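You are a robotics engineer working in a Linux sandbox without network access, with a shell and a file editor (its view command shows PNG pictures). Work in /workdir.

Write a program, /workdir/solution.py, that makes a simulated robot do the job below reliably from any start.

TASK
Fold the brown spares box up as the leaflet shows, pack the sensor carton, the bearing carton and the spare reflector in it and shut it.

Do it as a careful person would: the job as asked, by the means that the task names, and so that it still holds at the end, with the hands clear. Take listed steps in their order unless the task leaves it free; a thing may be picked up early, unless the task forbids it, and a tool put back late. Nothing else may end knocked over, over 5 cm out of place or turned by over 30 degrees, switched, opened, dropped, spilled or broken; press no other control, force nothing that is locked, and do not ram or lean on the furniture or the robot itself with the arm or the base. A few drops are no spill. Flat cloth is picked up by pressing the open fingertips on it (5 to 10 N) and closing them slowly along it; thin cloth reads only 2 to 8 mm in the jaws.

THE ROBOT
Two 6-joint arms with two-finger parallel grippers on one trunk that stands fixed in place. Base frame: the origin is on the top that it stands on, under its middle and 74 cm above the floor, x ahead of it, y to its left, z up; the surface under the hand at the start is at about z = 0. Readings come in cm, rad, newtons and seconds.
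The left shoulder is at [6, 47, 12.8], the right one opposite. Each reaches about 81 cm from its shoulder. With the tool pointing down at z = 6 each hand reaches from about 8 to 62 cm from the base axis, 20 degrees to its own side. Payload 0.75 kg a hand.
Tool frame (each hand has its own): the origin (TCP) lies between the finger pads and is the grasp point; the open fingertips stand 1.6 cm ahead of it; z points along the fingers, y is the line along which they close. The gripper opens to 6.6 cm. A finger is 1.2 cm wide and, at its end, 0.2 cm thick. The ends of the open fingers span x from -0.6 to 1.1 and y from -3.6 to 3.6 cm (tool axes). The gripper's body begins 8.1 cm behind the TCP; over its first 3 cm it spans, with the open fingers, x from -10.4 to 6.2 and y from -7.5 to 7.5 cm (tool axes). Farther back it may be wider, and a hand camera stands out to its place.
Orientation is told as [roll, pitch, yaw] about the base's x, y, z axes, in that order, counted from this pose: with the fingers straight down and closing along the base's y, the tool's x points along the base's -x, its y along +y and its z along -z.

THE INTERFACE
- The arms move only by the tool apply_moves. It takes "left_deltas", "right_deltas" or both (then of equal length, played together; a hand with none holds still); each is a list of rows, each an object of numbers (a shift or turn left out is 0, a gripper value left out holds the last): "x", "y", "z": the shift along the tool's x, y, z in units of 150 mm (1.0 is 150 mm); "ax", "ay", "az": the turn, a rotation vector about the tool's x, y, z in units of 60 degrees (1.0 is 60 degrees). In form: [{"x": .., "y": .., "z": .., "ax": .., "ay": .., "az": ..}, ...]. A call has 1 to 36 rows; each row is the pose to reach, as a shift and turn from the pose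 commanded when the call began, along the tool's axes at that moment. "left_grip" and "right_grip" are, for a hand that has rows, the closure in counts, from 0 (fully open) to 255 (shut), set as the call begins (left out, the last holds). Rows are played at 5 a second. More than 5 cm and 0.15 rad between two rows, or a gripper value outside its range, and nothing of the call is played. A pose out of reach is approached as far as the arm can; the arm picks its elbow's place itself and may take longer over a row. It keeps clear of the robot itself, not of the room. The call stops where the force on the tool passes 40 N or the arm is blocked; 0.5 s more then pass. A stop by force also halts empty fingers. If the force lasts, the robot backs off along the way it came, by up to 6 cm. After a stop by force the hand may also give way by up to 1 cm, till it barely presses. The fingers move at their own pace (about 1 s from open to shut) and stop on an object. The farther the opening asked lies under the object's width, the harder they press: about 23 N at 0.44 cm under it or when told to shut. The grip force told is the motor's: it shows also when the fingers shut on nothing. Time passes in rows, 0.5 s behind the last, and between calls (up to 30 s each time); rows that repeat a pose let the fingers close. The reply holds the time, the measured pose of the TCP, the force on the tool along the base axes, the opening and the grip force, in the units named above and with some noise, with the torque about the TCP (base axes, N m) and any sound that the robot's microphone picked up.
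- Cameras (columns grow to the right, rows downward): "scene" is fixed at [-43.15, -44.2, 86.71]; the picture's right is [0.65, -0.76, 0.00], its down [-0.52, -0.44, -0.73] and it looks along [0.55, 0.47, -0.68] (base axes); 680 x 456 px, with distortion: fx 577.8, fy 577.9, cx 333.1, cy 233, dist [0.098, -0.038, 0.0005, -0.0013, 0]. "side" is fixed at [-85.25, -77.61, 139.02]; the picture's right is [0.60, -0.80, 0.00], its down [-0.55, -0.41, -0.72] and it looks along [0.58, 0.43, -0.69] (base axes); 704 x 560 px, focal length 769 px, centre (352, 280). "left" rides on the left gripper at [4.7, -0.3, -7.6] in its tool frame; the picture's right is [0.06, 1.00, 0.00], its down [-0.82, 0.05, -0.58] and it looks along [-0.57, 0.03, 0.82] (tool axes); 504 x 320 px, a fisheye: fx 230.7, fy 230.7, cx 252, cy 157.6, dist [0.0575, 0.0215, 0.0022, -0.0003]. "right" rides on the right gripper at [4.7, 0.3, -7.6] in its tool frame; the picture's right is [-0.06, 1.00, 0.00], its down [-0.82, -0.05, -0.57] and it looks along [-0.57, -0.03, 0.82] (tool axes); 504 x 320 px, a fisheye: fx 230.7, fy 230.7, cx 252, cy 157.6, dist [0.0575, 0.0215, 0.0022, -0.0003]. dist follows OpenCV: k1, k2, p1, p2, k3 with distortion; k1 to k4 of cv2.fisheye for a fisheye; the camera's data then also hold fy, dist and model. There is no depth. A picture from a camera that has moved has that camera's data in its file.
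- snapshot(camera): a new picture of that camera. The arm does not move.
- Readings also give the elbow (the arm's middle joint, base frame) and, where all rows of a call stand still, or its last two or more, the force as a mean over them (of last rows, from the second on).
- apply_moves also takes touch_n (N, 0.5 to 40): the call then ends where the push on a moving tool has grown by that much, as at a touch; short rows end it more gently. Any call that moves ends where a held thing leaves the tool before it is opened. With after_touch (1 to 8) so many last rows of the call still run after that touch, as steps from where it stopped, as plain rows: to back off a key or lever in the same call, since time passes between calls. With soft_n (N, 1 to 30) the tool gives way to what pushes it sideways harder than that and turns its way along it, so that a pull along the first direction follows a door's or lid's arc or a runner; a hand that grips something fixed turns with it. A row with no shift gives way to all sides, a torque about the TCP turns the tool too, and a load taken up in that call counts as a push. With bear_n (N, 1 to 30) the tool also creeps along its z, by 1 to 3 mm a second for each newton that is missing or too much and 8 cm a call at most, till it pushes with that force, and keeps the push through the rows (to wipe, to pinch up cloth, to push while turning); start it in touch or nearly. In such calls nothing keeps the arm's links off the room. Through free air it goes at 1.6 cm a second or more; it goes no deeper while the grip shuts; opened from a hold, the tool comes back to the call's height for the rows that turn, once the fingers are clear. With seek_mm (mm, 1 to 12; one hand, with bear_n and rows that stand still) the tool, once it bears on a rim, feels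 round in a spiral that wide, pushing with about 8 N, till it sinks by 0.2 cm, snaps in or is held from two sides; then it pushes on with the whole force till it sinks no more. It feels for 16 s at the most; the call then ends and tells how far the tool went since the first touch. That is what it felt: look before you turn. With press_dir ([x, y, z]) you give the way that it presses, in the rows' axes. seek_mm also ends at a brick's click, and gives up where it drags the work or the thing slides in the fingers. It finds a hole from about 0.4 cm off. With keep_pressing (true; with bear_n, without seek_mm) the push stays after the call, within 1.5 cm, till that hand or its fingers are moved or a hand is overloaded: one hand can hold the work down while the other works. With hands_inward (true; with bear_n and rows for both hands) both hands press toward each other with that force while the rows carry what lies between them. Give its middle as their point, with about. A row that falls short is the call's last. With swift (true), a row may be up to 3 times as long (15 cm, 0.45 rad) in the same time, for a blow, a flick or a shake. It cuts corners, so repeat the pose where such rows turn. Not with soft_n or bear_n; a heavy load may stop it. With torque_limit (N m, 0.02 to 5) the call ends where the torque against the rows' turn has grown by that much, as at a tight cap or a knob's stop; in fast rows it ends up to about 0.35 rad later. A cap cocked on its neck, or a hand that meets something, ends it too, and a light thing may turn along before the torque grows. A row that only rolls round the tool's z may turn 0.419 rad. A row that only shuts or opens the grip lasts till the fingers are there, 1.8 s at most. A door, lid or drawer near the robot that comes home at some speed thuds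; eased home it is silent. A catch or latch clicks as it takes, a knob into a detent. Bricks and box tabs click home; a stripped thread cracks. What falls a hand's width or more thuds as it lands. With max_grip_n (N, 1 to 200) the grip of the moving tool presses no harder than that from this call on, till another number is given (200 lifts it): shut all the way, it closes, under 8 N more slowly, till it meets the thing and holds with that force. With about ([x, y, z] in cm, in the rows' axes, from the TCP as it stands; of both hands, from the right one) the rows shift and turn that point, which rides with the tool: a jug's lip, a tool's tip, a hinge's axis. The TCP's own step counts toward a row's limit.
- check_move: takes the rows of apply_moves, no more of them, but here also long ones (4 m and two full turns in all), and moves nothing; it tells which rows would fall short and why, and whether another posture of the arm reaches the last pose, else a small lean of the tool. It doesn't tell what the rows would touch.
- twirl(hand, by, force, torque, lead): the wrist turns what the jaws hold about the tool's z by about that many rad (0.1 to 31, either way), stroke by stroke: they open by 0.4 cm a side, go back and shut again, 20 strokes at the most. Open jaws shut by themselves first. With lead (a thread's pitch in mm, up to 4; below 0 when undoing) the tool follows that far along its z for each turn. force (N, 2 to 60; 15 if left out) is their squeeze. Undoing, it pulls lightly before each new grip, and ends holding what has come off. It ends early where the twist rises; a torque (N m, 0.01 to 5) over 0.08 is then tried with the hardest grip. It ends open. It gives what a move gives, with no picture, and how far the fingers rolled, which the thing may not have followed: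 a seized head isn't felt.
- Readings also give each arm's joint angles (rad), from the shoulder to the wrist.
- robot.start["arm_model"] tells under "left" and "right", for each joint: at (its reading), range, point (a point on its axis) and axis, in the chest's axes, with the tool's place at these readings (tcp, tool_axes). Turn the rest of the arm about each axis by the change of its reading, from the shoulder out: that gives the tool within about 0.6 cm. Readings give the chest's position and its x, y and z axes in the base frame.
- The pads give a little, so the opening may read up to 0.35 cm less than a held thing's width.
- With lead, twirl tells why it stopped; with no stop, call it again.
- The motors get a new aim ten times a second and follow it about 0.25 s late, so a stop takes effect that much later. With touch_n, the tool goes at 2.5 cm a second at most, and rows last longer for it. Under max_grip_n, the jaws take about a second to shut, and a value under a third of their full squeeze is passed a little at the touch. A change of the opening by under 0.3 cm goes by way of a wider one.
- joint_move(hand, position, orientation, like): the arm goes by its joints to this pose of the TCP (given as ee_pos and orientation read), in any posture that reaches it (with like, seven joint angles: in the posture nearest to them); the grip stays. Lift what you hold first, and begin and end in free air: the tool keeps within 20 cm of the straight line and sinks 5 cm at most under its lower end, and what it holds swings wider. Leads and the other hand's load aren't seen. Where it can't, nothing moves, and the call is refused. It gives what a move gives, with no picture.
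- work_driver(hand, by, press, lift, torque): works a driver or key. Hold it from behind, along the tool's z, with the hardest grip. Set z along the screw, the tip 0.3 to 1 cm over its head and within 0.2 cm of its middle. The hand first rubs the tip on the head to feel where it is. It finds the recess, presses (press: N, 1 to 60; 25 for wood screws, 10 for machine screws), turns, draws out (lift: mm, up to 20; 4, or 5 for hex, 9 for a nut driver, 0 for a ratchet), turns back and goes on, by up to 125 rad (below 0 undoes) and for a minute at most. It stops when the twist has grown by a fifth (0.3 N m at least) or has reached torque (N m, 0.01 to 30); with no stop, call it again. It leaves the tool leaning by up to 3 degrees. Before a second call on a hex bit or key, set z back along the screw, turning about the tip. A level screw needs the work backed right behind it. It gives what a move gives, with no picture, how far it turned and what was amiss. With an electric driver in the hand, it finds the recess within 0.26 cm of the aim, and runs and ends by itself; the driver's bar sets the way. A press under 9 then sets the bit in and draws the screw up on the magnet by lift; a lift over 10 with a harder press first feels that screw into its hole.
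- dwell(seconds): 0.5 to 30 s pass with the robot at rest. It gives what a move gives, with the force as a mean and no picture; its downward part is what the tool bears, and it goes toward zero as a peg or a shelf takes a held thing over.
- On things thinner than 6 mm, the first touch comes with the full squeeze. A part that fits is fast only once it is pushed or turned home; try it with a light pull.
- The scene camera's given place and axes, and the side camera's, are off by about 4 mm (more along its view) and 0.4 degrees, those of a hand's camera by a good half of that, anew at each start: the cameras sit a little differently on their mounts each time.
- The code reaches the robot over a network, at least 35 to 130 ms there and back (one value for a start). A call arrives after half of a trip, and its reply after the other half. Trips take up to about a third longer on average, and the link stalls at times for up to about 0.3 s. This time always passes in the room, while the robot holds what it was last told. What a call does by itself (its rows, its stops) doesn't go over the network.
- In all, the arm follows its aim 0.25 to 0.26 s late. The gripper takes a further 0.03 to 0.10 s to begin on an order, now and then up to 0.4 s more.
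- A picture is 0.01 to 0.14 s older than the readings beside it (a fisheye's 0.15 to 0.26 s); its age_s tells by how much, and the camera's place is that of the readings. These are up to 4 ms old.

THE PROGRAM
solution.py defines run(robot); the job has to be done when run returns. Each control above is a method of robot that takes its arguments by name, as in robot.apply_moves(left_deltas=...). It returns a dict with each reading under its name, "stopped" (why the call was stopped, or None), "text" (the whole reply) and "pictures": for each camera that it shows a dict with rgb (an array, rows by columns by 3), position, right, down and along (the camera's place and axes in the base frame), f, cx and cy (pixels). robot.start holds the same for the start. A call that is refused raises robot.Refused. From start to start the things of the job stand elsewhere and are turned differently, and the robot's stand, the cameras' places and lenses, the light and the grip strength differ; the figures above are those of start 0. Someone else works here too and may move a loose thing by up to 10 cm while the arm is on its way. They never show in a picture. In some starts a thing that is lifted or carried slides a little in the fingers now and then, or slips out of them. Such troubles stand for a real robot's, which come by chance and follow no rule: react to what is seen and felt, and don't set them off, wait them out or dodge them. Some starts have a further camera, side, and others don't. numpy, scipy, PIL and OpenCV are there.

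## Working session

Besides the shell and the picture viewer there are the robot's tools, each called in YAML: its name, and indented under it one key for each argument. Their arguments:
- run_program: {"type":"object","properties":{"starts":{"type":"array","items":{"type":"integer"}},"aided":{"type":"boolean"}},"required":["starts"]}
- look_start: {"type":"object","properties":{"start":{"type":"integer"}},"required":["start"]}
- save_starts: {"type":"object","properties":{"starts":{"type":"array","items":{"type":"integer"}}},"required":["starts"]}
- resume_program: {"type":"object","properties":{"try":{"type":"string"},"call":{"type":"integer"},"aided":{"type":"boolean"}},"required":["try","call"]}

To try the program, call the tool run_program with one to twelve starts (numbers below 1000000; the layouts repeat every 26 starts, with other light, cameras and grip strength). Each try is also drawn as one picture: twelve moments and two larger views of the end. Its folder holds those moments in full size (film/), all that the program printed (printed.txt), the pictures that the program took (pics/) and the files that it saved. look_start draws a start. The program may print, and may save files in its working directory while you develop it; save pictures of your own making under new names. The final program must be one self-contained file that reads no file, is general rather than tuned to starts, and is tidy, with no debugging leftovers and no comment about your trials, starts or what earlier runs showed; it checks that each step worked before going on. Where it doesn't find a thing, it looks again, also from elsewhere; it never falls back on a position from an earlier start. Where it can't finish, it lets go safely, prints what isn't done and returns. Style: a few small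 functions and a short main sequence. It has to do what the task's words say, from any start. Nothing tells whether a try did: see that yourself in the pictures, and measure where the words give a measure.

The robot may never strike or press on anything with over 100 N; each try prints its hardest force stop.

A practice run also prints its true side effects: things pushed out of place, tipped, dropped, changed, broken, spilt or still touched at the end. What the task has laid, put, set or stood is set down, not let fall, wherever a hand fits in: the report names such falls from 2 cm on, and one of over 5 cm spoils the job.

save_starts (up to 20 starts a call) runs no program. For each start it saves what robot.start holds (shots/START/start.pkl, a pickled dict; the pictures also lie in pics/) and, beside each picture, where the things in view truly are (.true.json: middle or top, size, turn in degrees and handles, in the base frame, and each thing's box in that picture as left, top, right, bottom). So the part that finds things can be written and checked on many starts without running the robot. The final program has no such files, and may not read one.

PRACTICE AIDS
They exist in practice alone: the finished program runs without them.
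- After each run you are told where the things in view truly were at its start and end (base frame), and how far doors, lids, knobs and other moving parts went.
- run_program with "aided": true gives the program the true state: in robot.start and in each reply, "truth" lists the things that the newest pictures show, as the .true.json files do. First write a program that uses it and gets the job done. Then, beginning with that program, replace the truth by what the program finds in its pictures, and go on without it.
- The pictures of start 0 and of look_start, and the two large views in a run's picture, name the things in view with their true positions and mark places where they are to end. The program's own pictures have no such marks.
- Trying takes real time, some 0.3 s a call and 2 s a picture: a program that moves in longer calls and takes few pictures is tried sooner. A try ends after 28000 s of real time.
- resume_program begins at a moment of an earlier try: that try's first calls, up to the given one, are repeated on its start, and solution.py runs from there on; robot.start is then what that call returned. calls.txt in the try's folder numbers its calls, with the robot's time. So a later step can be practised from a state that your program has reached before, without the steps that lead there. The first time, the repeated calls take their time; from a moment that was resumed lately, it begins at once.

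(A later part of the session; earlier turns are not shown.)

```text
truly, at the start (base frame, cm): brown spares box middle [17.9, -19.7, 0.2], turned 142.0 degrees; sensor carton middle [14.5, 24.5, 1.5], turned 8.0 degrees; brown spares box inside top [17.8, -19.8, 0.3], turned 142.0 degrees; bearing carton middle [15.2, 16.5, 1.4], turned 8.0 degrees; spare reflector middle [15.9, 8.5, 1.3], turned 1.0 degrees; leaflet middle [48.2, -20.0, 13.3], turned -88.0 degrees; brown spares box left front ear middle [33.3, -18.1, 0.2], turned to -0.0 degrees (shut 90.0, open 0.0); brown spares box front wall middle [24.5, -11.4, 0.2], turned to -0.0 degrees (shut 90.0, open 0.0); brown spares box wall top middle [26.1, -9.2, 0.2], turned to -0.0 degrees (shut 90.0, open 0.0); brown spares box inner wall middle [27.8, -7.1, 0.2], turned to 0.0 degrees (shut 90.0, open 0.0); brown spares box left side middle [26.7, -26.5, 0.2], turned to 0.0 degrees (shut 90.0, open 0.0); brown spares box right front ear middle [15.8, -4.4, 0.2], turned to -0.0 degrees (shut 90.0, open 0.0); spares tray middle [15.2, 16.5, 0.7], turned 5.0 degrees; brown spares box left back ear middle [20.2, -34.8, 0.2], turned to 0.0 degrees (shut 90.0, open 0.0); brown spares box right side middle [9.2, -12.9, 0.2], turned to 0.0 degrees (shut 90.0, open 0.0); brown spares box back wall middle [11.4, -28.0, 0.2], turned to -0.0 degrees (shut 90.0, open 0.0)
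truly, at the end (base frame, cm): brown spares box middle [19.4, -7.5, 0.2], turned -180.0 degrees; sensor carton middle [16.3, -11.1, 1.4], turned -1.0 degrees; brown spares box inside top [19.4, -7.6, 0.3], turned -180.0 degrees; bearing carton middle [23.8, -7.4, 1.3], turned 0.0 degrees; spare reflector middle [16.2, -5.0, 1.2], turned 1.0 degrees; orange wiper middle [35.2, 35.7, 1.9], its own corners [[25.3, 33.6, 2.6], [26.5, 41.3, 0.1], [45.1, 45.6, 0.1], [32.3, 31.3, 1.0]], 28% lying open; leaflet middle [48.2, -20.0, 13.3], turned -88.0 degrees; blue t-shirt middle [57.1, 37.6, 4.6], its own corners (two of the hem, then the upper outer ends) [[47.3, 41.9, 0.2], [50.5, 40.1, 0.1], [47.4, 33.6, 3.1], [47.5, 35.1, 0.4]], the middle of its top edge [63.0, 35.5, 7.9], 13% lying open; brown spares box left back ear middle [25.4, -15.3, 2.6], turned to 89.7 degrees (shut 90.0, open 0.0); brown spares box back wall middle [19.4, -15.7, 2.6], turned to 87.5 degrees (shut 90.0, open 0.0); brown spares box right back ear middle [13.4, -15.3, 2.6], turned to 89.7 degrees (shut 90.0, open 0.0); brown spares box lid middle [19.4, -8.2, 4.6], turned to 94.8 degrees (shut 90.0, open 0.0); brown spares box left side middle [28.0, -7.4, 2.6], turned to 89.6 degrees (shut 90.0, open 0.0); spares tray middle [15.2, 16.5, 0.7], turned 5.0 degrees; brown spares box right lid wing middle [11.1, -8.0, 2.8], turned to 87.8 degrees (shut 90.0, open 0.0); brown spares box right side middle [10.7, -7.5, 2.6], turned to 89.6 degrees (shut 90.0, open 0.0)
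truly, parts that move: brown spares box left front ear turns from 90 (shut) to 0 (open) degrees: -0 at the start, -0.3 to 146.7 on the way, 89.6 at the end; brown spares box front wall turns from 90 (shut) to 0 (open) degrees: -0 at the start, -1.9 to 90.5 on the way, 89.5 at the end; brown spares box wall top turns from 90 (shut) to 0 (open) degrees: -0 at the start, -0.4 to 98 on the way, 80.4 at the end; brown spares box inner wall turns from 90 (shut) to 0 (open) degrees: 0 at the start, 0 to 107.4 on the way, 98.6 at the end; brown spares box left side turns from 90 (shut) to 0 (open) degrees: 0 at the start, 0 to 131.8 on the way, 89.6 at the end; brown spares box right front ear turns from 90 (shut) to 0 (open) degrees: -0 at the start, -1.2 to 147.3 on the way, 89.6 at the end; brown spares box left back ear turns from 90 (shut) to 0 (open) degrees: 0 at the start, 0 to 150.3 on the way, 89.7 at the end; brown spares box right side turns from 90 (shut) to 0 (open) degrees: 0 at the start, 0 to 128.9 on the way, 89.6 at the end

start 75: the program ran to its end; ended at 1291 s after 597 calls; force stops 0; side effects: none; picture: runs/081_start75/film.png
truly, at the start (base frame, cm): brown spares box middle [18.3, -20.4, 0.2], turned 145.0 degrees; sensor carton middle [12.6, 15.4, 1.5], turned -178.0 degrees; brown spares box inside top [18.2, -20.6, 0.3], turned 145.0 degrees; bearing carton middle [12.8, 23.4, 1.4], turned -178.0 degrees; spare reflector middle [13.0, 31.4, 1.3], turned 175.0 degrees; brown spares box inner wall middle [27.6, -7.4, 0.2], turned to 0.0 degrees (shut 90.0, open 0.0); brown spares box wall top middle [26.0, -9.6, 0.2], turned to -0.0 degrees (shut 90.0, open 0.0); brown spares box left front ear middle [33.5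, -18.1, 0.2], turned to -0.0 degrees (shut 90.0, open 0.0); brown spares box front wall middle [24.4, -11.8, 0.2], turned to -0.0 degrees (shut 90.0, open 0.0); leaflet middle [49.4, -24.5, 13.3], turned -89.0 degrees; brown spares box left side middle [27.3, -26.8, 0.2], turned to 0.0 degrees (shut 90.0, open 0.0); brown spares box right front ear middle [15.5, -5.3, 0.2], turned to -0.0 degrees (shut 90.0, open 0.0); orange wiper middle [35.2, 35.7, 1.9], its own corners [[25.3, 33.6, 2.6], [26.5, 41.3, 0.1], [45.1, 45.6, 0.1], [32.3, 31.3, 1.0]], 28% lying open; brown spares box right side middle [9.2, -14.0, 0.2], turned to 0.0 degrees (shut 90.0, open 0.0); spares tray middle [12.8, 23.4, 0.7], turned 179.0 degrees; brown spares box left back ear middle [21.1, -35.4, 0.2], turned to 0.0 degrees (shut 90.0, open 0.0)
truly, at the end (base frame, cm): brown spares box middle [19.1, -5.9, 0.2], turned 180.0 degrees; sensor carton middle [16.3, -9.4, 1.4], turned 179.0 degrees; brown spares box inside top [19.1, -6.1, 0.3], turned 180.0 degrees; bearing carton middle [23.9, -6.1, 1.3], turned 179.0 degrees; spare reflector middle [16.5, -4.0, 1.2], turned -180.0 degrees; orange wiper middle [35.2, 35.7, 1.9], its own corners [[25.3, 33.6, 2.6], [26.5, 41.3, 0.1], [45.1, 45.6, 0.1], [32.3, 31.3, 1.0]], 28% lying open; leaflet middle [49.4, -24.5, 13.3], turned -89.0 degrees; blue t-shirt middle [57.1, 37.6, 4.6], its own corners (two of the hem, then the upper outer ends) [[47.3, 41.9, 0.2], [50.5, 40.1, 0.1], [47.4, 33.6, 3.1], [47.5, 35.1, 0.4]], the middle of its top edge [63.0, 35.5, 7.9], 13% lying open; brown spares box left back ear middle [25.0, -13.8, 2.6], turned to 89.7 degrees (shut 90.0, open 0.0); brown spares box back wall middle [19.1, -14.2, 2.6], turned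 to 87.5 degrees (shut 90.0, open 0.0); spares tray middle [12.8, 23.4, 0.7], turned 179.0 degrees; brown spares box right back ear middle [13.1, -13.8, 2.6], turned to 89.7 degrees (shut 90.0, open 0.0); brown spares box lid middle [19.1, -6.7, 4.6], turned to 94.8 degrees (shut 90.0, open 0.0); brown spares box left lid wing middle [27.3, -6.4, 2.8], turned to 89.1 degrees (shut 90.0, open 0.0); brown spares box left side middle [27.7, -5.9, 2.6], turned to 89.6 degrees (shut 90.0, open 0.0); brown spares box right lid wing middle [10.8, -6.4, 2.8], turned to 89.2 degrees (shut 90.0, open 0.0)
truly, parts that move: brown spares box inner wall turns from 90 (shut) to 0 (open) degrees: 0 at the start, 0 to 107.2 on the way, 98.5 at the end; brown spares box wall top turns from 90 (shut) to 0 (open) degrees: -0 at the start, -0.4 to 98.3 on the way, 80.5 at the end; brown spares box left front ear turns from 90 (shut) to 0 (open) degrees: -0 at the start, -1.1 to 149.3 on the way, 89.6 at the end; brown spares box front wall turns from 90 (shut) to 0 (open) degrees: -0 at the start, -3.1 to 90.6 on the way, 89.5 at the end; brown spares box left side turns from 90 (shut) to 0 (open) degrees: 0 at the start, 0 to 129.9 on the way, 89.6 at the end; brown spares box right front ear turns from 90 (shut) to 0 (open) degrees: -0 at the start, -1.1 to 149.1 on the way, 89.6 at the end; brown spares box right side turns from 90 (shut) to 0 (open) degrees: 0 at the start, 0 to 129.4 on the way, 89.6 at the end; brown spares box left back ear turns from 90 (shut) to 0 (open) degrees: 0 at the start, -0.7 to 150.7 on the way, 89.7 at the end
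```

```bash
cd /workdir && cp -r src dev/src_081 && wc -l src/*.py && cat mk && ./S 081
```

```text
   94 src/a_arm.py
  120 src/b_hand.py
  268 src/c_eye.py
   88 src/d_job.py
  446 src/e_fold.py
  223 src/f_pack.py
   59 src/g_main.py
   93 src/z_dev.py
 1391 total
#!/usr/bin/env python3
"""mk [final] | mk UNTIL [RUNFOLDER STEP] [+exp]"""
import sys,pickle,glob
a=[x for x in sys.argv[1:] if x[0]!='+']; src=''.join(open(f).read() for f in sorted(glob.glob('/workdir/src/[a-y]_*.py')))
if a[:1]!=['final']:
    res=None
    if len(a)>1:
        f=open(glob.glob(f'/workdir/runs/{a[1]}')[0]+'/dat.pkl','rb')
        while True:
            d=pickle.load(f)
            if d[0]==int(a[2].split(':')[0]): res=pickle.dumps((int(a[2].split(':')[-1]),*d[1:])); print('resume at call',d[1]); break
    src+=open('/workdir/src/z_dev.py').read()+''.join(open(f'/workdir/dev/{x[1:]}.py').read() for x in sys.argv[1:] if x[0]=='+')+f'UNTIL={a[0] if a else 99}\nRESUME={res!r}\n'
open('/workdir/solution.py','w').write(src); compile(src,'s','exec')
== 081_start32 0:0 1:3 CUT
== 081_start52 0:0 1:2 2:20 3:37 4:64 5:135 6:185 7:185 8:199 9:210 10:222 11:237 12:264 13:273 14:310 15:318 16:338 17:356 18:379 19:394 20:419 21:435 22:477 23:514 24:563 25:605 26:609
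   S+=88 S-=89 FE+=90 BE+=90 BE-=90 FE-=90 FW=90 WT=80 IW=99 BW=88 FL=85 W+=91 LID=95 W-=90
== 081_start53 0:0 1:3 2:21 3:38 4:65 5:184 6:264 7:264 8:278 9:289 10:301 11:316 12:343 13:352 14:389 15:397 16:417 17:435 18:457 19:472 20:495 21:511 22:549 23:587 24:624 25:666 26:670
   moved 324 carry:756 lea(43.6,-7.2,13.3,-98.0,0)
   S+=90 S-=90 FE+=90 BE+=89 FW=90 BE-=90 IW=100 FE-=90 WT=81 BW=88 W+=86 LID=94 FL=86 W-=92
== 081_start54 0:0 1:3 2:21 3:38 4:65 GAVE:UP
   S+=0
== 081_start55 0:0 1:3 2:21 3:38 4:65 5:151 6:231 7:240 8:254 9:265 10:277 11:292 12:319 13:328 14:367 15:375 16:395 17:413 18:436 19:451 20:473 21:489 22:528 23:566 24:604 25:645 26:649
   moved 586 pack:1152 tra(14.3,24.6,0.7,173.0,0)
   S+=88 S-=89 FE+=91 BE+=89 BE-=90 FE-=90 FW=90 IW=98 WT=81 BW=88 W+=88 LID=95 FL=85 W-=89
== 081_start63 0:0 1:3 2:21 3:38 4:65 5:106 6:165 7:174 8:188 9:199 10:211 11:226 12:253 13:262 14:304 15:312 16:332 17:350 18:374 19:389 20:414 21:430 22:471 23:507 24:545 CUT
   !! FAILED 560 a wing has met a side ['persist:1268', 'once:1384', 'shut_lid:1231', 'swing_lid:1201']
   moved 588 view:555 tra(22.4,16.1,0.7,106.0,0)
   moved 603 tuck_flap:1222 tra(22.3,17.3,0.7,102.0,0)
   V 609 LOST 89 0.37 [19.6 -1.8 10.4] [-0.2 -2.9 -1.6] BW=89/54 LID=92/23 FL=88/79
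   V 613 LOST 97 0.39 [19.6 -1.8 10.4] [-0.2 -2.9 -1.6] BW=89/54 LID=92/23 FL=88/79
   V 617 LOST 92 0.38 [19.6 -1.8 10.4] [-0.2 -2.9 -1.6] BW=89/54 LID=92/23 FL=88/79
   moved 655 tuck_flap:1222 tra(22.1,18.2,0.7,102.0,0)
   S+=90 S-=90 FE+=90 BE+=90 BE-=89 FE-=90 FW=90 WT=81 IW=98 BW=51 W+=89 LID=44 FL=80 W-=81
== 081_start64 0:0 1:2 2:20 3:37 4:64 5:105 6:163 7:172 8:186 9:197 10:209 11:224 12:251 13:260 14:300 15:308 16:328 17:346 18:369 19:384 20:409 21:425 22:463 23:534 24:572 25:614 26:618
   moved 219 fold_ear:782 lea(45.1,-14.1,13.3,-84.0,0)
   !! FAILED 489 the spare is not in the jaws ['persist:1268', 'once:1384', 'pack:1157', 'check_grip:1144']
   S+=88 S-=88 FE+=90 BE+=90 BE-=90 FW=91 FE-=90 IW=100 WT=80 BW=87 W+=86 FL=86 LID=94 W-=88
== 081_start68 0:0 1:3 2:21 3:51 4:78 5:130 6:192 7:201 8:215 9:226 10:238 11:253 12:280 13:289 14:323 15:331 16:351 17:369 18:391 19:406 20:431 21:447 22:483 23:518 24:554 25:596 26:600
   S+=88 S-=89 FE+=90 BE+=89 BE-=90 FE-=90 FW=90 IW=100 WT=80 BW=88 FL=86 W+=89 LID=94 W-=91
== 081_start71 0:0 1:2 2:20 3:50 4:77 5:191 6:266 7:266 8:280 9:291 10:303 11:318 12:345 13:354 14:390 15:398 16:418 17:436 18:461 19:476 20:499 21:515 22:554 23:590 24:628 25:670 26:674
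   S+=88 S-=89 FE+=90 BE+=90 BE-=89 FE-=90 FW=90 BW=89 WT=80 IW=99 W+=88 LID=94 FL=86 W-=88
== 081_start75 0:0 1:3 2:21 3:51 4:78 5:119 6:177 7:186 8:200 9:211 10:223 11:238 12:265 13:274 14:312 15:320 16:340 17:358 18:382 19:397 20:420 21:436 22:473 23:510 24:551 25:593 26:597
   S+=88 S-=89 FE+=89 BE+=90 IW=98 FW=90 BE-=90 FE-=90 WT=80 BW=88 W+=90 LID=94 FL=85 W-=90
```

```bash
cd /workdir && cat src/c_eye.py src/d_job.py
```

```text
# ---------------------------------------------------------------------------------------------- the box's shape
# The box's frame lies in the middle of its floor, with the front wall toward +y and the lid toward -y.

CARD = 0.3


def blank():
    """Per panel: its parent, the flat way outward over its crease, how far out that lies, and its outline."""
    def whole(*half):
        return list(half) + [(-x, y) for x, y in half[::-1]]

    panels = {'floor': (None, Y, -8.15, whole((8.65, 8.15), (8.65, -8.15))),
              'front': ('floor', Y, 8.15, whole((8.65, 12.95), (8.65, 8.15))),
              'top': ('front', Y, 12.95, whole((8.4, 13.65), (8.4, 12.95))),
              'inner': ('top', Y, 13.65, whole((8.15, 18.35), (8.4, 13.65))),
              'back': (None, -Y, 8.15, whole((8.65, -8.15), (8.65, -12.95))),
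              'lid': ('back', -Y, 12.95, whole((8.25, -12.95), (8.25, -28.25))),
              'flap': ('lid', -Y, 28.25, whole((7.7, -28.25), (6.5, -32.25)))}
    for s in (1, -1):
        for name, parent, way, crease, outline in (
                ('side', 'floor', s * X, 8.65, [(8.65, 7.8), (13.45, 7.8), (13.45, -7.8), (8.65, -7.8)]),
                ('front ear', ('side', s), Y, 7.8, [(8.95, 7.8), (8.95, 13.8), (12.2, 13.8), (13.3, 11.8), (13.3, 7.8)]),
                ('back ear', ('side', s), -Y, 7.8, [(8.95, -7.8), (13.3, -7.8), (13.3, -11.3), (12.2, -13.2), (8.95, -13.2)]),
                ('tab', 'inner', Y, 18.35, [(3.1, 18.35), (3.3, 18.6), (6.3, 18.6), (6.5, 18.35)]),
                ('wing', 'lid', s * X, 8.25, [(8.25, -13.45), (9.3, -13.85), (10.3, -14.9), (11.3, -16.4),
                                              (12.17, -18), (12.17, -26.1), (8.25, -27.65)])):
            panels[name, s] = parent, way, crease, [(s * x, y) for x, y in outline[::s]]
    return panels


def walls(outline):
    """The half spaces (normal, distance) that bound a flat panel."""
    corners = np.pad(outline, ((0, 0), (0, 1)))
    normals = np.cross(Z, np.roll(corners, -1, 0) - corners)
    normals /= np.linalg.norm(normals, axis=1)[:, None]
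    return np.r_[normals, [Z, -Z]], np.r_[(normals * corners).sum(1), CARD, 0]


def rims():
    """Points along the upper and lower rim of all panels: panel, place, normal of the cut, normal of the face."""
    points = []
    for i, (_, _, _, outline) in enumerate(PANELS.values()):
        for a, b, normal in zip(np.array(outline), np.roll(outline, -1, 0), WALLS[i][0]):
            n = int(np.linalg.norm(b - a) / 0.6)
            points += [(i, np.r_[a + (b - a) * (k + 0.5) / n, z], normal, face)
                       for k in range(n) for z, face in ((CARD, Z), (0, -Z))]
    return [np.array(column) for column in zip(*points)]


PANELS = blank()
WALLS = [walls(panel[3]) for panel in PANELS.values()]
RIM_PANEL, RIM_POINT, RIM_CUT, RIM_FACE = rims()
FOLD = {name: 3 + i for i, name in enumerate(PANELS)}


def frames(state):
    """Rotations and shifts that take each flat panel to its place; state is x, y, yaw and the fold angles."""
    placed = {None: (rz(state[2]), np.r_[state[:2], 0])}
    for name, (parent, way, crease, _) in PANELS.items():
        R, t = placed[parent]
        fold, hinge = turned(np.radians(state[FOLD[name]]) * np.array([way[1], -way[0], 0])), crease * way + CARD / 2 * Z
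        placed[name] = R @ fold, t + R @ (hinge - fold @ hinge)
    return [np.array(column) for column in zip(*(placed[name] for name in PANELS))]


def covered(state, eye, rays):
    """Which of these rays from the eye meet the box."""
    hit = np.zeros(len(rays), bool)
    for R, t, (normals, distances) in zip(*frames(state), WALLS):
        normals = normals @ R.T
        rate = normals @ rays.T + 1e-9
        reach = (distances - normals @ (eye - t))[:, None] / rate
        hit |= np.where(rate < 0, reach, 0).max(0) < np.where(rate > 0, reach, np.inf).min(0)
    return hit


def silhouette(state, eye):
    """The rim points that the eye sees against the background, their places, and the ways along and outward."""
    R, t = (part[RIM_PANEL] for part in frames(state))
    point, cut, face = (np.einsum('nij,nj->ni', R, v) for v in (RIM_POINT, RIM_CUT, RIM_FACE))
    ray, along = point + t - eye, np.cross(cut, face)
    out = np.cross(along, ray)
    out *= (np.sign((out * (cut + face)).sum(1)) / np.linalg.norm(out, axis=1))[:, None]
    i = np.flatnonzero((ray * cut).sum(1) * (ray * face).sum(1) < 0)
    for gap in (0.05, 0.5):
        i = i[~covered(state, eye, ray[i] + gap * out[i])]
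    return i, (point + t)[i], along[i], out[i]


# ---------------------------------------------------------------------------------------------- seeing

def project(picture, camera, points):
    """Pixels of base-frame points, for a camera (place, axes) with the picture's lens."""
    x, y, z = np.moveaxis((points - camera[0]) @ camera[1], -1, 0)
    k = picture.get('dist', np.zeros(5))
    if picture.get('model') == 'fisheye':
        r = np.hypot(x, y) + 1e-9
        a = np.arctan2(r, z)
        u, v = np.array([x, y]) * a * np.polyval([k[3], k[2], k[1], k[0], 1], a * a) / r
    else:
        x, y = np.clip([x / z, y / z], -1, 1)
        r = x * x + y * y
        u, v = np.array([x, y]) * np.polyval([k[4], k[1], k[0], 1], r)
        u, v = u + 2 * k[2] * x * y + k[3] * (r + 2 * x * x), v + 2 * k[3] * x * y + k[2] * (r + 2 * y * y)
    return np.stack([picture['cx'] + picture['f'] * u, picture['cy'] + picture.get('fy', picture['f']) * v], -1)


def sample(image, pixels):
    return cv2.remap(image, pixels.astype(np.float32), None, cv2.INTER_LINEAR)


def card_and_bench(picture):
    """Per pixel the redness, and +1 for card, -1 for the green bench, 0 for anything else."""
    gain = max(80 / float(picture['rgb'].mean()), 1)
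    r, g, b = cv2.split(cv2.GaussianBlur(gain * picture['rgb'].astype(np.float32), (0, 0), 0.8))
    light = r + g + b + 30
    red, warm = (r - g) / light, (r - b) / light
    greenish = (2 * g - r - b > 0.075 * light) & (light > 140) & (r < 245)
    bench_red, bench_warm = (np.median(red[greenish]), np.median(warm[greenish])) if greenish.mean() > 0.02 else (-0.06, 0)
    card = (red > bench_red + 0.04) & ((warm > bench_warm + 0.06 + 0.04 * (light < 450)) | (r > 248)) & (light > 170)
    bench, glare = (red < bench_red + 0.03) & (light > 140), np.minimum(r, b) > 235
    return red, (card.astype(np.float32) - bench) * ~glare


def find_edges(picture, camera, state, reach):
    """For the silhouette's points: rim index, pixel of the card's edge within reach, its normal; and how many
    points the picture contradicts."""
    red, kind = picture['kinds']
    i, points, along, out = silhouette(state, camera[0])
    pixel = project(picture, camera, points)
    normal = (project(picture, camera, points + 0.05 * along) - pixel)[:, ::-1] * [1, -1]
    outward = np.sign(((project(picture, camera, points + 0.05 * out) - pixel) * normal).sum(1))
    normal *= (outward / np.linalg.norm(normal, axis=1))[:, None]
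    steps = np.arange(-reach - 4, reach + 4.1, 0.5)
    red, kind = (sample(image, pixel[:, None] + steps[:, None] * normal[:, None]) for image in (red, kind))
    score = (red[:, 5:-11] - red[:, 11:-5]) * (kind[:, 1:-15] > 0.5) * (kind[:, 15:-1] < -0.5)
    best = (score / (1 + (steps[8:-8] / reach) ** 2)).argmax(1)
    ramp = np.take_along_axis(red, best[:, None] + np.arange(1, 16), 1)
    ramp = (ramp - ramp[:, -1:]) / (ramp[:, :1] - ramp[:, -1:] + 1e-9)
    edge = pixel + (steps[best] + 0.25 + ramp.clip(0, 1).sum(1) / 2)[:, None] * normal
    found, middle = score.max(1) > 0.02, len(steps) // 2
    over_bench = points[:, 0] + (points - camera[0])[:, 0] * points[:, 2] / np.maximum(camera[0][2] - points[:, 2], 1) > 0
    wrong = (kind[:, middle - 8] < -0.5) | (kind[:, middle + 8] > 0.5) & over_bench
    return i[found], edge[found], normal[found], wrong.sum()


SHAPE = 3 + len(PANELS)
MOUNT = {name: slice(SHAPE + 6 * i, SHAPE + 6 * i + 6) for i, name in enumerate(('left', 'right', 'scene'))}
OFFSET = {name: slice(SHAPE + 18 + 6 * i, SHAPE + 24 + 6 * i) for i, name in enumerate(('left', 'right'))}
SLACK = slice(SHAPE + 30, SHAPE + 36)


class Belief:
    """A Kalman filter over the box's place and folds, the cameras' mounts and the arms' joint offsets."""

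    def __init__(self):
        spread = np.r_[np.zeros(SHAPE), np.repeat([0.07, 0.004, 0.07, 0.004, 0.5, 0.008], 3), np.full(12, 0.035), np.zeros(6)]
        self.state, self.spread = np.zeros(len(spread)), np.diag(spread ** 2)

    def doubt(self, index, spread):
        """Forgets all about these values but their mean."""
        index = np.arange(len(self.state))[index]
        self.spread[index, :] = self.spread[:, index] = 0
        self.spread[index, index] = np.square(spread)

    def camera(self, picture, state=None):
        """Where the picture's camera truly was: place and axes."""
        state, name = self.state if state is None else state, picture['name']
        place, axes, R = picture['position'], np.c_[picture['right'], picture['down'], picture['along']], np.eye(3)
        if name in SHOULDER:
            told_p, told_R = picture['told']
            p, R = forward(name, picture['joints'] + state[OFFSET[name]] + state[SLACK])
            place, axes = p + R @ told_R.T @ (place - told_p), R @ told_R.T @ axes
        return place + R @ state[MOUNT[name]][:3], axes @ turned(state[MOUNT[name]][3:])

    def seat_camera(self, picture):
        """Finds how a hand's camera sits on its mount from the corners of the open fingertips."""
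        camera = self.camera(picture, np.zeros_like(self.state))
        p, R = forward(picture['name'], picture['joints'])
        x, y = np.mgrid[-0.7:0.71:0.02, -0.7:0.71:0.02]
        wedge = 1 - ((y > 0) & (x < -0.24 * y)).astype(np.float32)
        x, y = np.mgrid[-1.4:1.41:0.02, -1.4:1.41:0.02]
        rows, shifts = [], []
        for s in (1, -1):
            corner = np.array([0.9, 3.32 * s, 1.6])
            patch = p + (corner + np.stack([x, s * y, 0 * x], -1)) @ R.T
            match = cv2.matchTemplate(sample(picture['rgb'].mean(2, np.float32), project(picture, camera, patch)),
                                      wedge, cv2.TM_CCOEFF_NORMED)
            if match.max() < 0.9:
                return False
            ray = corner - R.T @ (camera[0] - p)
            rows += [[-1, 0, ray[0] / ray[2]], [0, -1, ray[1] / ray[2]]]
            shifts += list((np.array(np.unravel_index(match.argmax(), match.shape)) * 0.02 - 0.7) * [1, s])
        self.state[MOUNT[picture['name']]][:3] = np.linalg.lstsq(rows, shifts, rcond=None)[0]
        return True

    def search(self, pictures, yaws):
        """Puts the box, folded as believed, where it explains these pictures best."""
        x, y = np.mgrid[-25:60, -75:45]
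        bench, best = np.stack([x, y, 0 * x], -1), -np.inf
        views = [(c[0], sample(p['kinds'][1], project(p, c, bench))) for p in pictures for c in [self.camera(p)]]
        trial = self.state.copy()
        trial[:2] = np.round(trial[:2])
        for trial[2] in yaws:
            score = sum(cv2.filter2D(kind - 0.2 * (kind > 0), -1, covered(trial, eye, bench.reshape(-1, 3) - eye).reshape(x.shape).astype(np.float32),
                                     anchor=(int(trial[1]) + 75, int(trial[0]) + 25), borderType=cv2.BORDER_CONSTANT)
                        for eye, kind in views)
            score[(x < 0) | (x > 35)] = -np.inf
            if score.max() > best:
                best, self.state[:3] = score.max(), (x.flat[score.argmax()], y.flat[score.argmax()], trial[2])

    def scan(self, pictures, fold, angles):
        """Sets a fold to that of the angles at which its edges show best; the believed one wins a tie."""
        believed, scores = self.state[FOLD[fold]], []
        for self.state[FOLD[fold]] in angles:
            edges = [find_edges(picture, self.camera(picture), self.state, 3) for picture in pictures]
            scores.append(sum(len(found) - wrong for found, _, _, wrong in edges))
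        self.state[FOLD[fold]] = angles[np.argmax(scores - np.abs(np.array(angles) - believed) / 20)]

    def fit(self, pictures, reaches=(16, 8, 4, 3)):
        """Takes the pictures' edges in. Gives how many agree, and their share of those that can be judged."""
        self.state[SLACK] = 0
        self.doubt(SLACK, [0.003, 0.003, 0.003, 0.005, 0.004, 0.006])
        free = np.flatnonzero(np.diag(self.spread) > 0)
        prior, known = self.state[free], np.linalg.inv(self.spread[np.ix_(free, free)])
        nudges = np.diag(np.sqrt(np.diag(self.spread)) / 1000)[free]

        def misses(state):
            R, t = frames(state)
            points = np.einsum('nij,nj->ni', R[RIM_PANEL], RIM_POINT) + t[RIM_PANEL]
            return np.concatenate([((project(picture, self.camera(picture, state), points[i]) - edge) * normal).sum(1)
                                   for picture, (i, edge, normal, _) in zip(pictures, edges)])

        for reach in reaches:
            edges = [find_edges(picture, self.camera(picture), self.state, reach) for picture in pictures]
            miss, step = misses(self.state), np.zeros(len(free))
            slope = np.array([(misses(self.state + nudge) - miss) / nudge.sum() for nudge in nudges]).T
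            for scale in np.geomspace(reach, max(reach / 6, 1.2), 8):
                weight = 0.3 / scale / (1 + ((miss + slope @ step) / scale) ** 2) ** 2
                total = known + slope.T * weight @ slope
                step = np.linalg.solve(total, known @ (prior - self.state[free]) - slope.T * weight @ miss)
            self.state[free] += step
        self.spread[np.ix_(free, free)] = np.linalg.inv(total)
        agree = (np.abs(miss + slope @ step) < 2).sum()
        return agree, agree / max(agree + sum(edge[3] for edge in edges), 1)

    def track(self, pictures, unsure, least_share):
        """Follows the box in new pictures, and searches for it if it has gone. Tells whether it was found."""
        state, spread = self.state, self.spread
        for lost in (False, True):
            self.state = state.copy()
            if lost:
                self.search(pictures, state[2] + np.arange(-60, 61, 5))
            for scanned in (False, True):
                self.spread = spread.copy()
                self.state[SHAPE:] = state[SHAPE:]
                self.doubt(slice(0, SHAPE), np.r_[1.5, 1.5, 6, np.where(self.state[3:SHAPE] > 3, 4, 0)])
                self.doubt([FOLD[fold] for fold in unsure], 4 if scanned else 20)
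                agree, share = self.fit(pictures, (6, 4, 3) if scanned else (16, 8, 4))
                for fold in () if scanned else unsure:
                    self.state[FOLD[fold]] = state[FOLD[fold]]
                    self.scan(pictures, fold, unsure[fold])
            if agree > 30 and share > least_share:
                return True
        self.state, self.spread = state, spread
        return False


class Job:
    """The robot, its two hands and what is known of the box."""

    def __init__(self, robot):
        self.robot, self.belief, self.clicks = robot, Belief(), 0
        self.left, self.right = Hand(self, 'left'), Hand(self, 'right')

    def take(self, reply):
        self.left.read(reply)
        self.right.read(reply)
        self.clicks += sum(line.count('click') for line in reply['text'].split('\n') if line.startswith('heard'))
        return reply

    def wait(self, seconds):
        self.take(self.robot.dwell(seconds=seconds))

    def move(self, goals, step=2.5, turn=0.1, gap=None, squeeze=200):
        """Leads the hands through their poses in step. Tells whether all that they held stayed in the jaws."""
        paths = {hand: [hand.goal()] for hand in goals}
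        for ends in zip(*goals.values()):
            legs = [(path, path[-1], end) for path, end in zip(paths.values(), ends)]
            n = max(int(np.linalg.norm(change) / most) + 1 for _, a, b in legs
                    for change, most in ((b[0] - a[0], step), (turn_of(a[1].T @ b[1]), turn), (b[2] - a[2], 3)))
            for path, a, b in legs:
                path += [between(a, b, (k + 1) / n) for k in range(n)]
        if not all(hand.reaches(goal) for hand in goals for goal in goals[hand]):
            raise Failed('a pose is out of reach')
        grips = {} if gap is None else {hand.side + '_grip': round(255 * (1 - gap / OPEN)) for hand in goals}
        done, kept = 1, True
        while done < len(path):
            rows = {hand.side + '_deltas': hand.rows(paths[hand][done:done + 36]) for hand in paths}
            reply = self.take(self.robot.apply_moves(**rows, **grips, **({'max_grip_n': squeeze} if grips else {})))
            done += 36
            if reply['stopped'] or 'short by' in reply['text']:
                for hand in self.left, self.right:  # a stop makes both arms aim at where they stand
                    paths.setdefault(hand, [hand.goal()] * len(path))
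                    hand.settle(0.72 * hand.load)
                if 'left the tool' not in reply['text']:
                    raise Failed(reply['stopped'] or 'a move fell short')
                row = re.search(r'stopped in row (\d+)', reply['text'])
                done, kept = done - 37 + int(row[1]) if row else done, False
        return kept

    def angle(self, fold):
        return self.belief.state[FOLD[fold]]

    def expect(self, angles):
        for fold, angle in angles.items():
            self.belief.state[FOLD[fold]] = angle

    def place(self):
        return self.belief.state[:3].copy()

    def at(self, tip, R=np.eye(3), finger=0.0, push=(0, 0, 0), place=None):
        """A pose given in the frame of the box, where it is or at another place (x, y, yaw)."""
        x, y, yaw = self.place() if place is None else place
        return pose(rz(yaw) @ tip + [x, y, 0], rz(yaw) @ R, finger, rz(yaw) @ push)

    def in_box(self, point):
        x, y, yaw = self.place()
        return rz(-yaw) @ (point - np.array([x, y, 0]))

    def picture(self, hand=None):
        """A new picture of a hand's camera, or of the scene camera."""
        name = hand.side if hand else 'scene'
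        picture = dict(self.robot.snapshot(camera=name)['pictures'][name], name=name)
        if hand:
            picture.update(told=hand.told, joints=hand.joints())
        return dict(picture, kinds=card_and_bench(picture))

    def view(self, hand, goal, height=0):
        """A picture from this pose, with the jaws open and the arm at rest."""
        hand.over(goal, height, gap=OPEN)
        self.wait(0.5)
        hand.settle()
        return self.picture(hand)

    def look(self, hand, tip, R, unsure=None):
        """Finds the box anew from a pose in its frame; unsure gives the angles that some folds may have."""
        for rise, least_share in (0, 0.75), (0, 0.75), (6, 0.7), (12, 0.62):
            before = self.place()
            pictures = [self.view(hand, self.at(tip + rise * Z, R), tip[2]), self.picture()]
            found = self.belief.track(pictures, unsure or {}, least_share)
            if found and (np.abs(self.place() - before) < [3, 3, 12]).all():
                return
        raise Failed('the box was not recognised')
```

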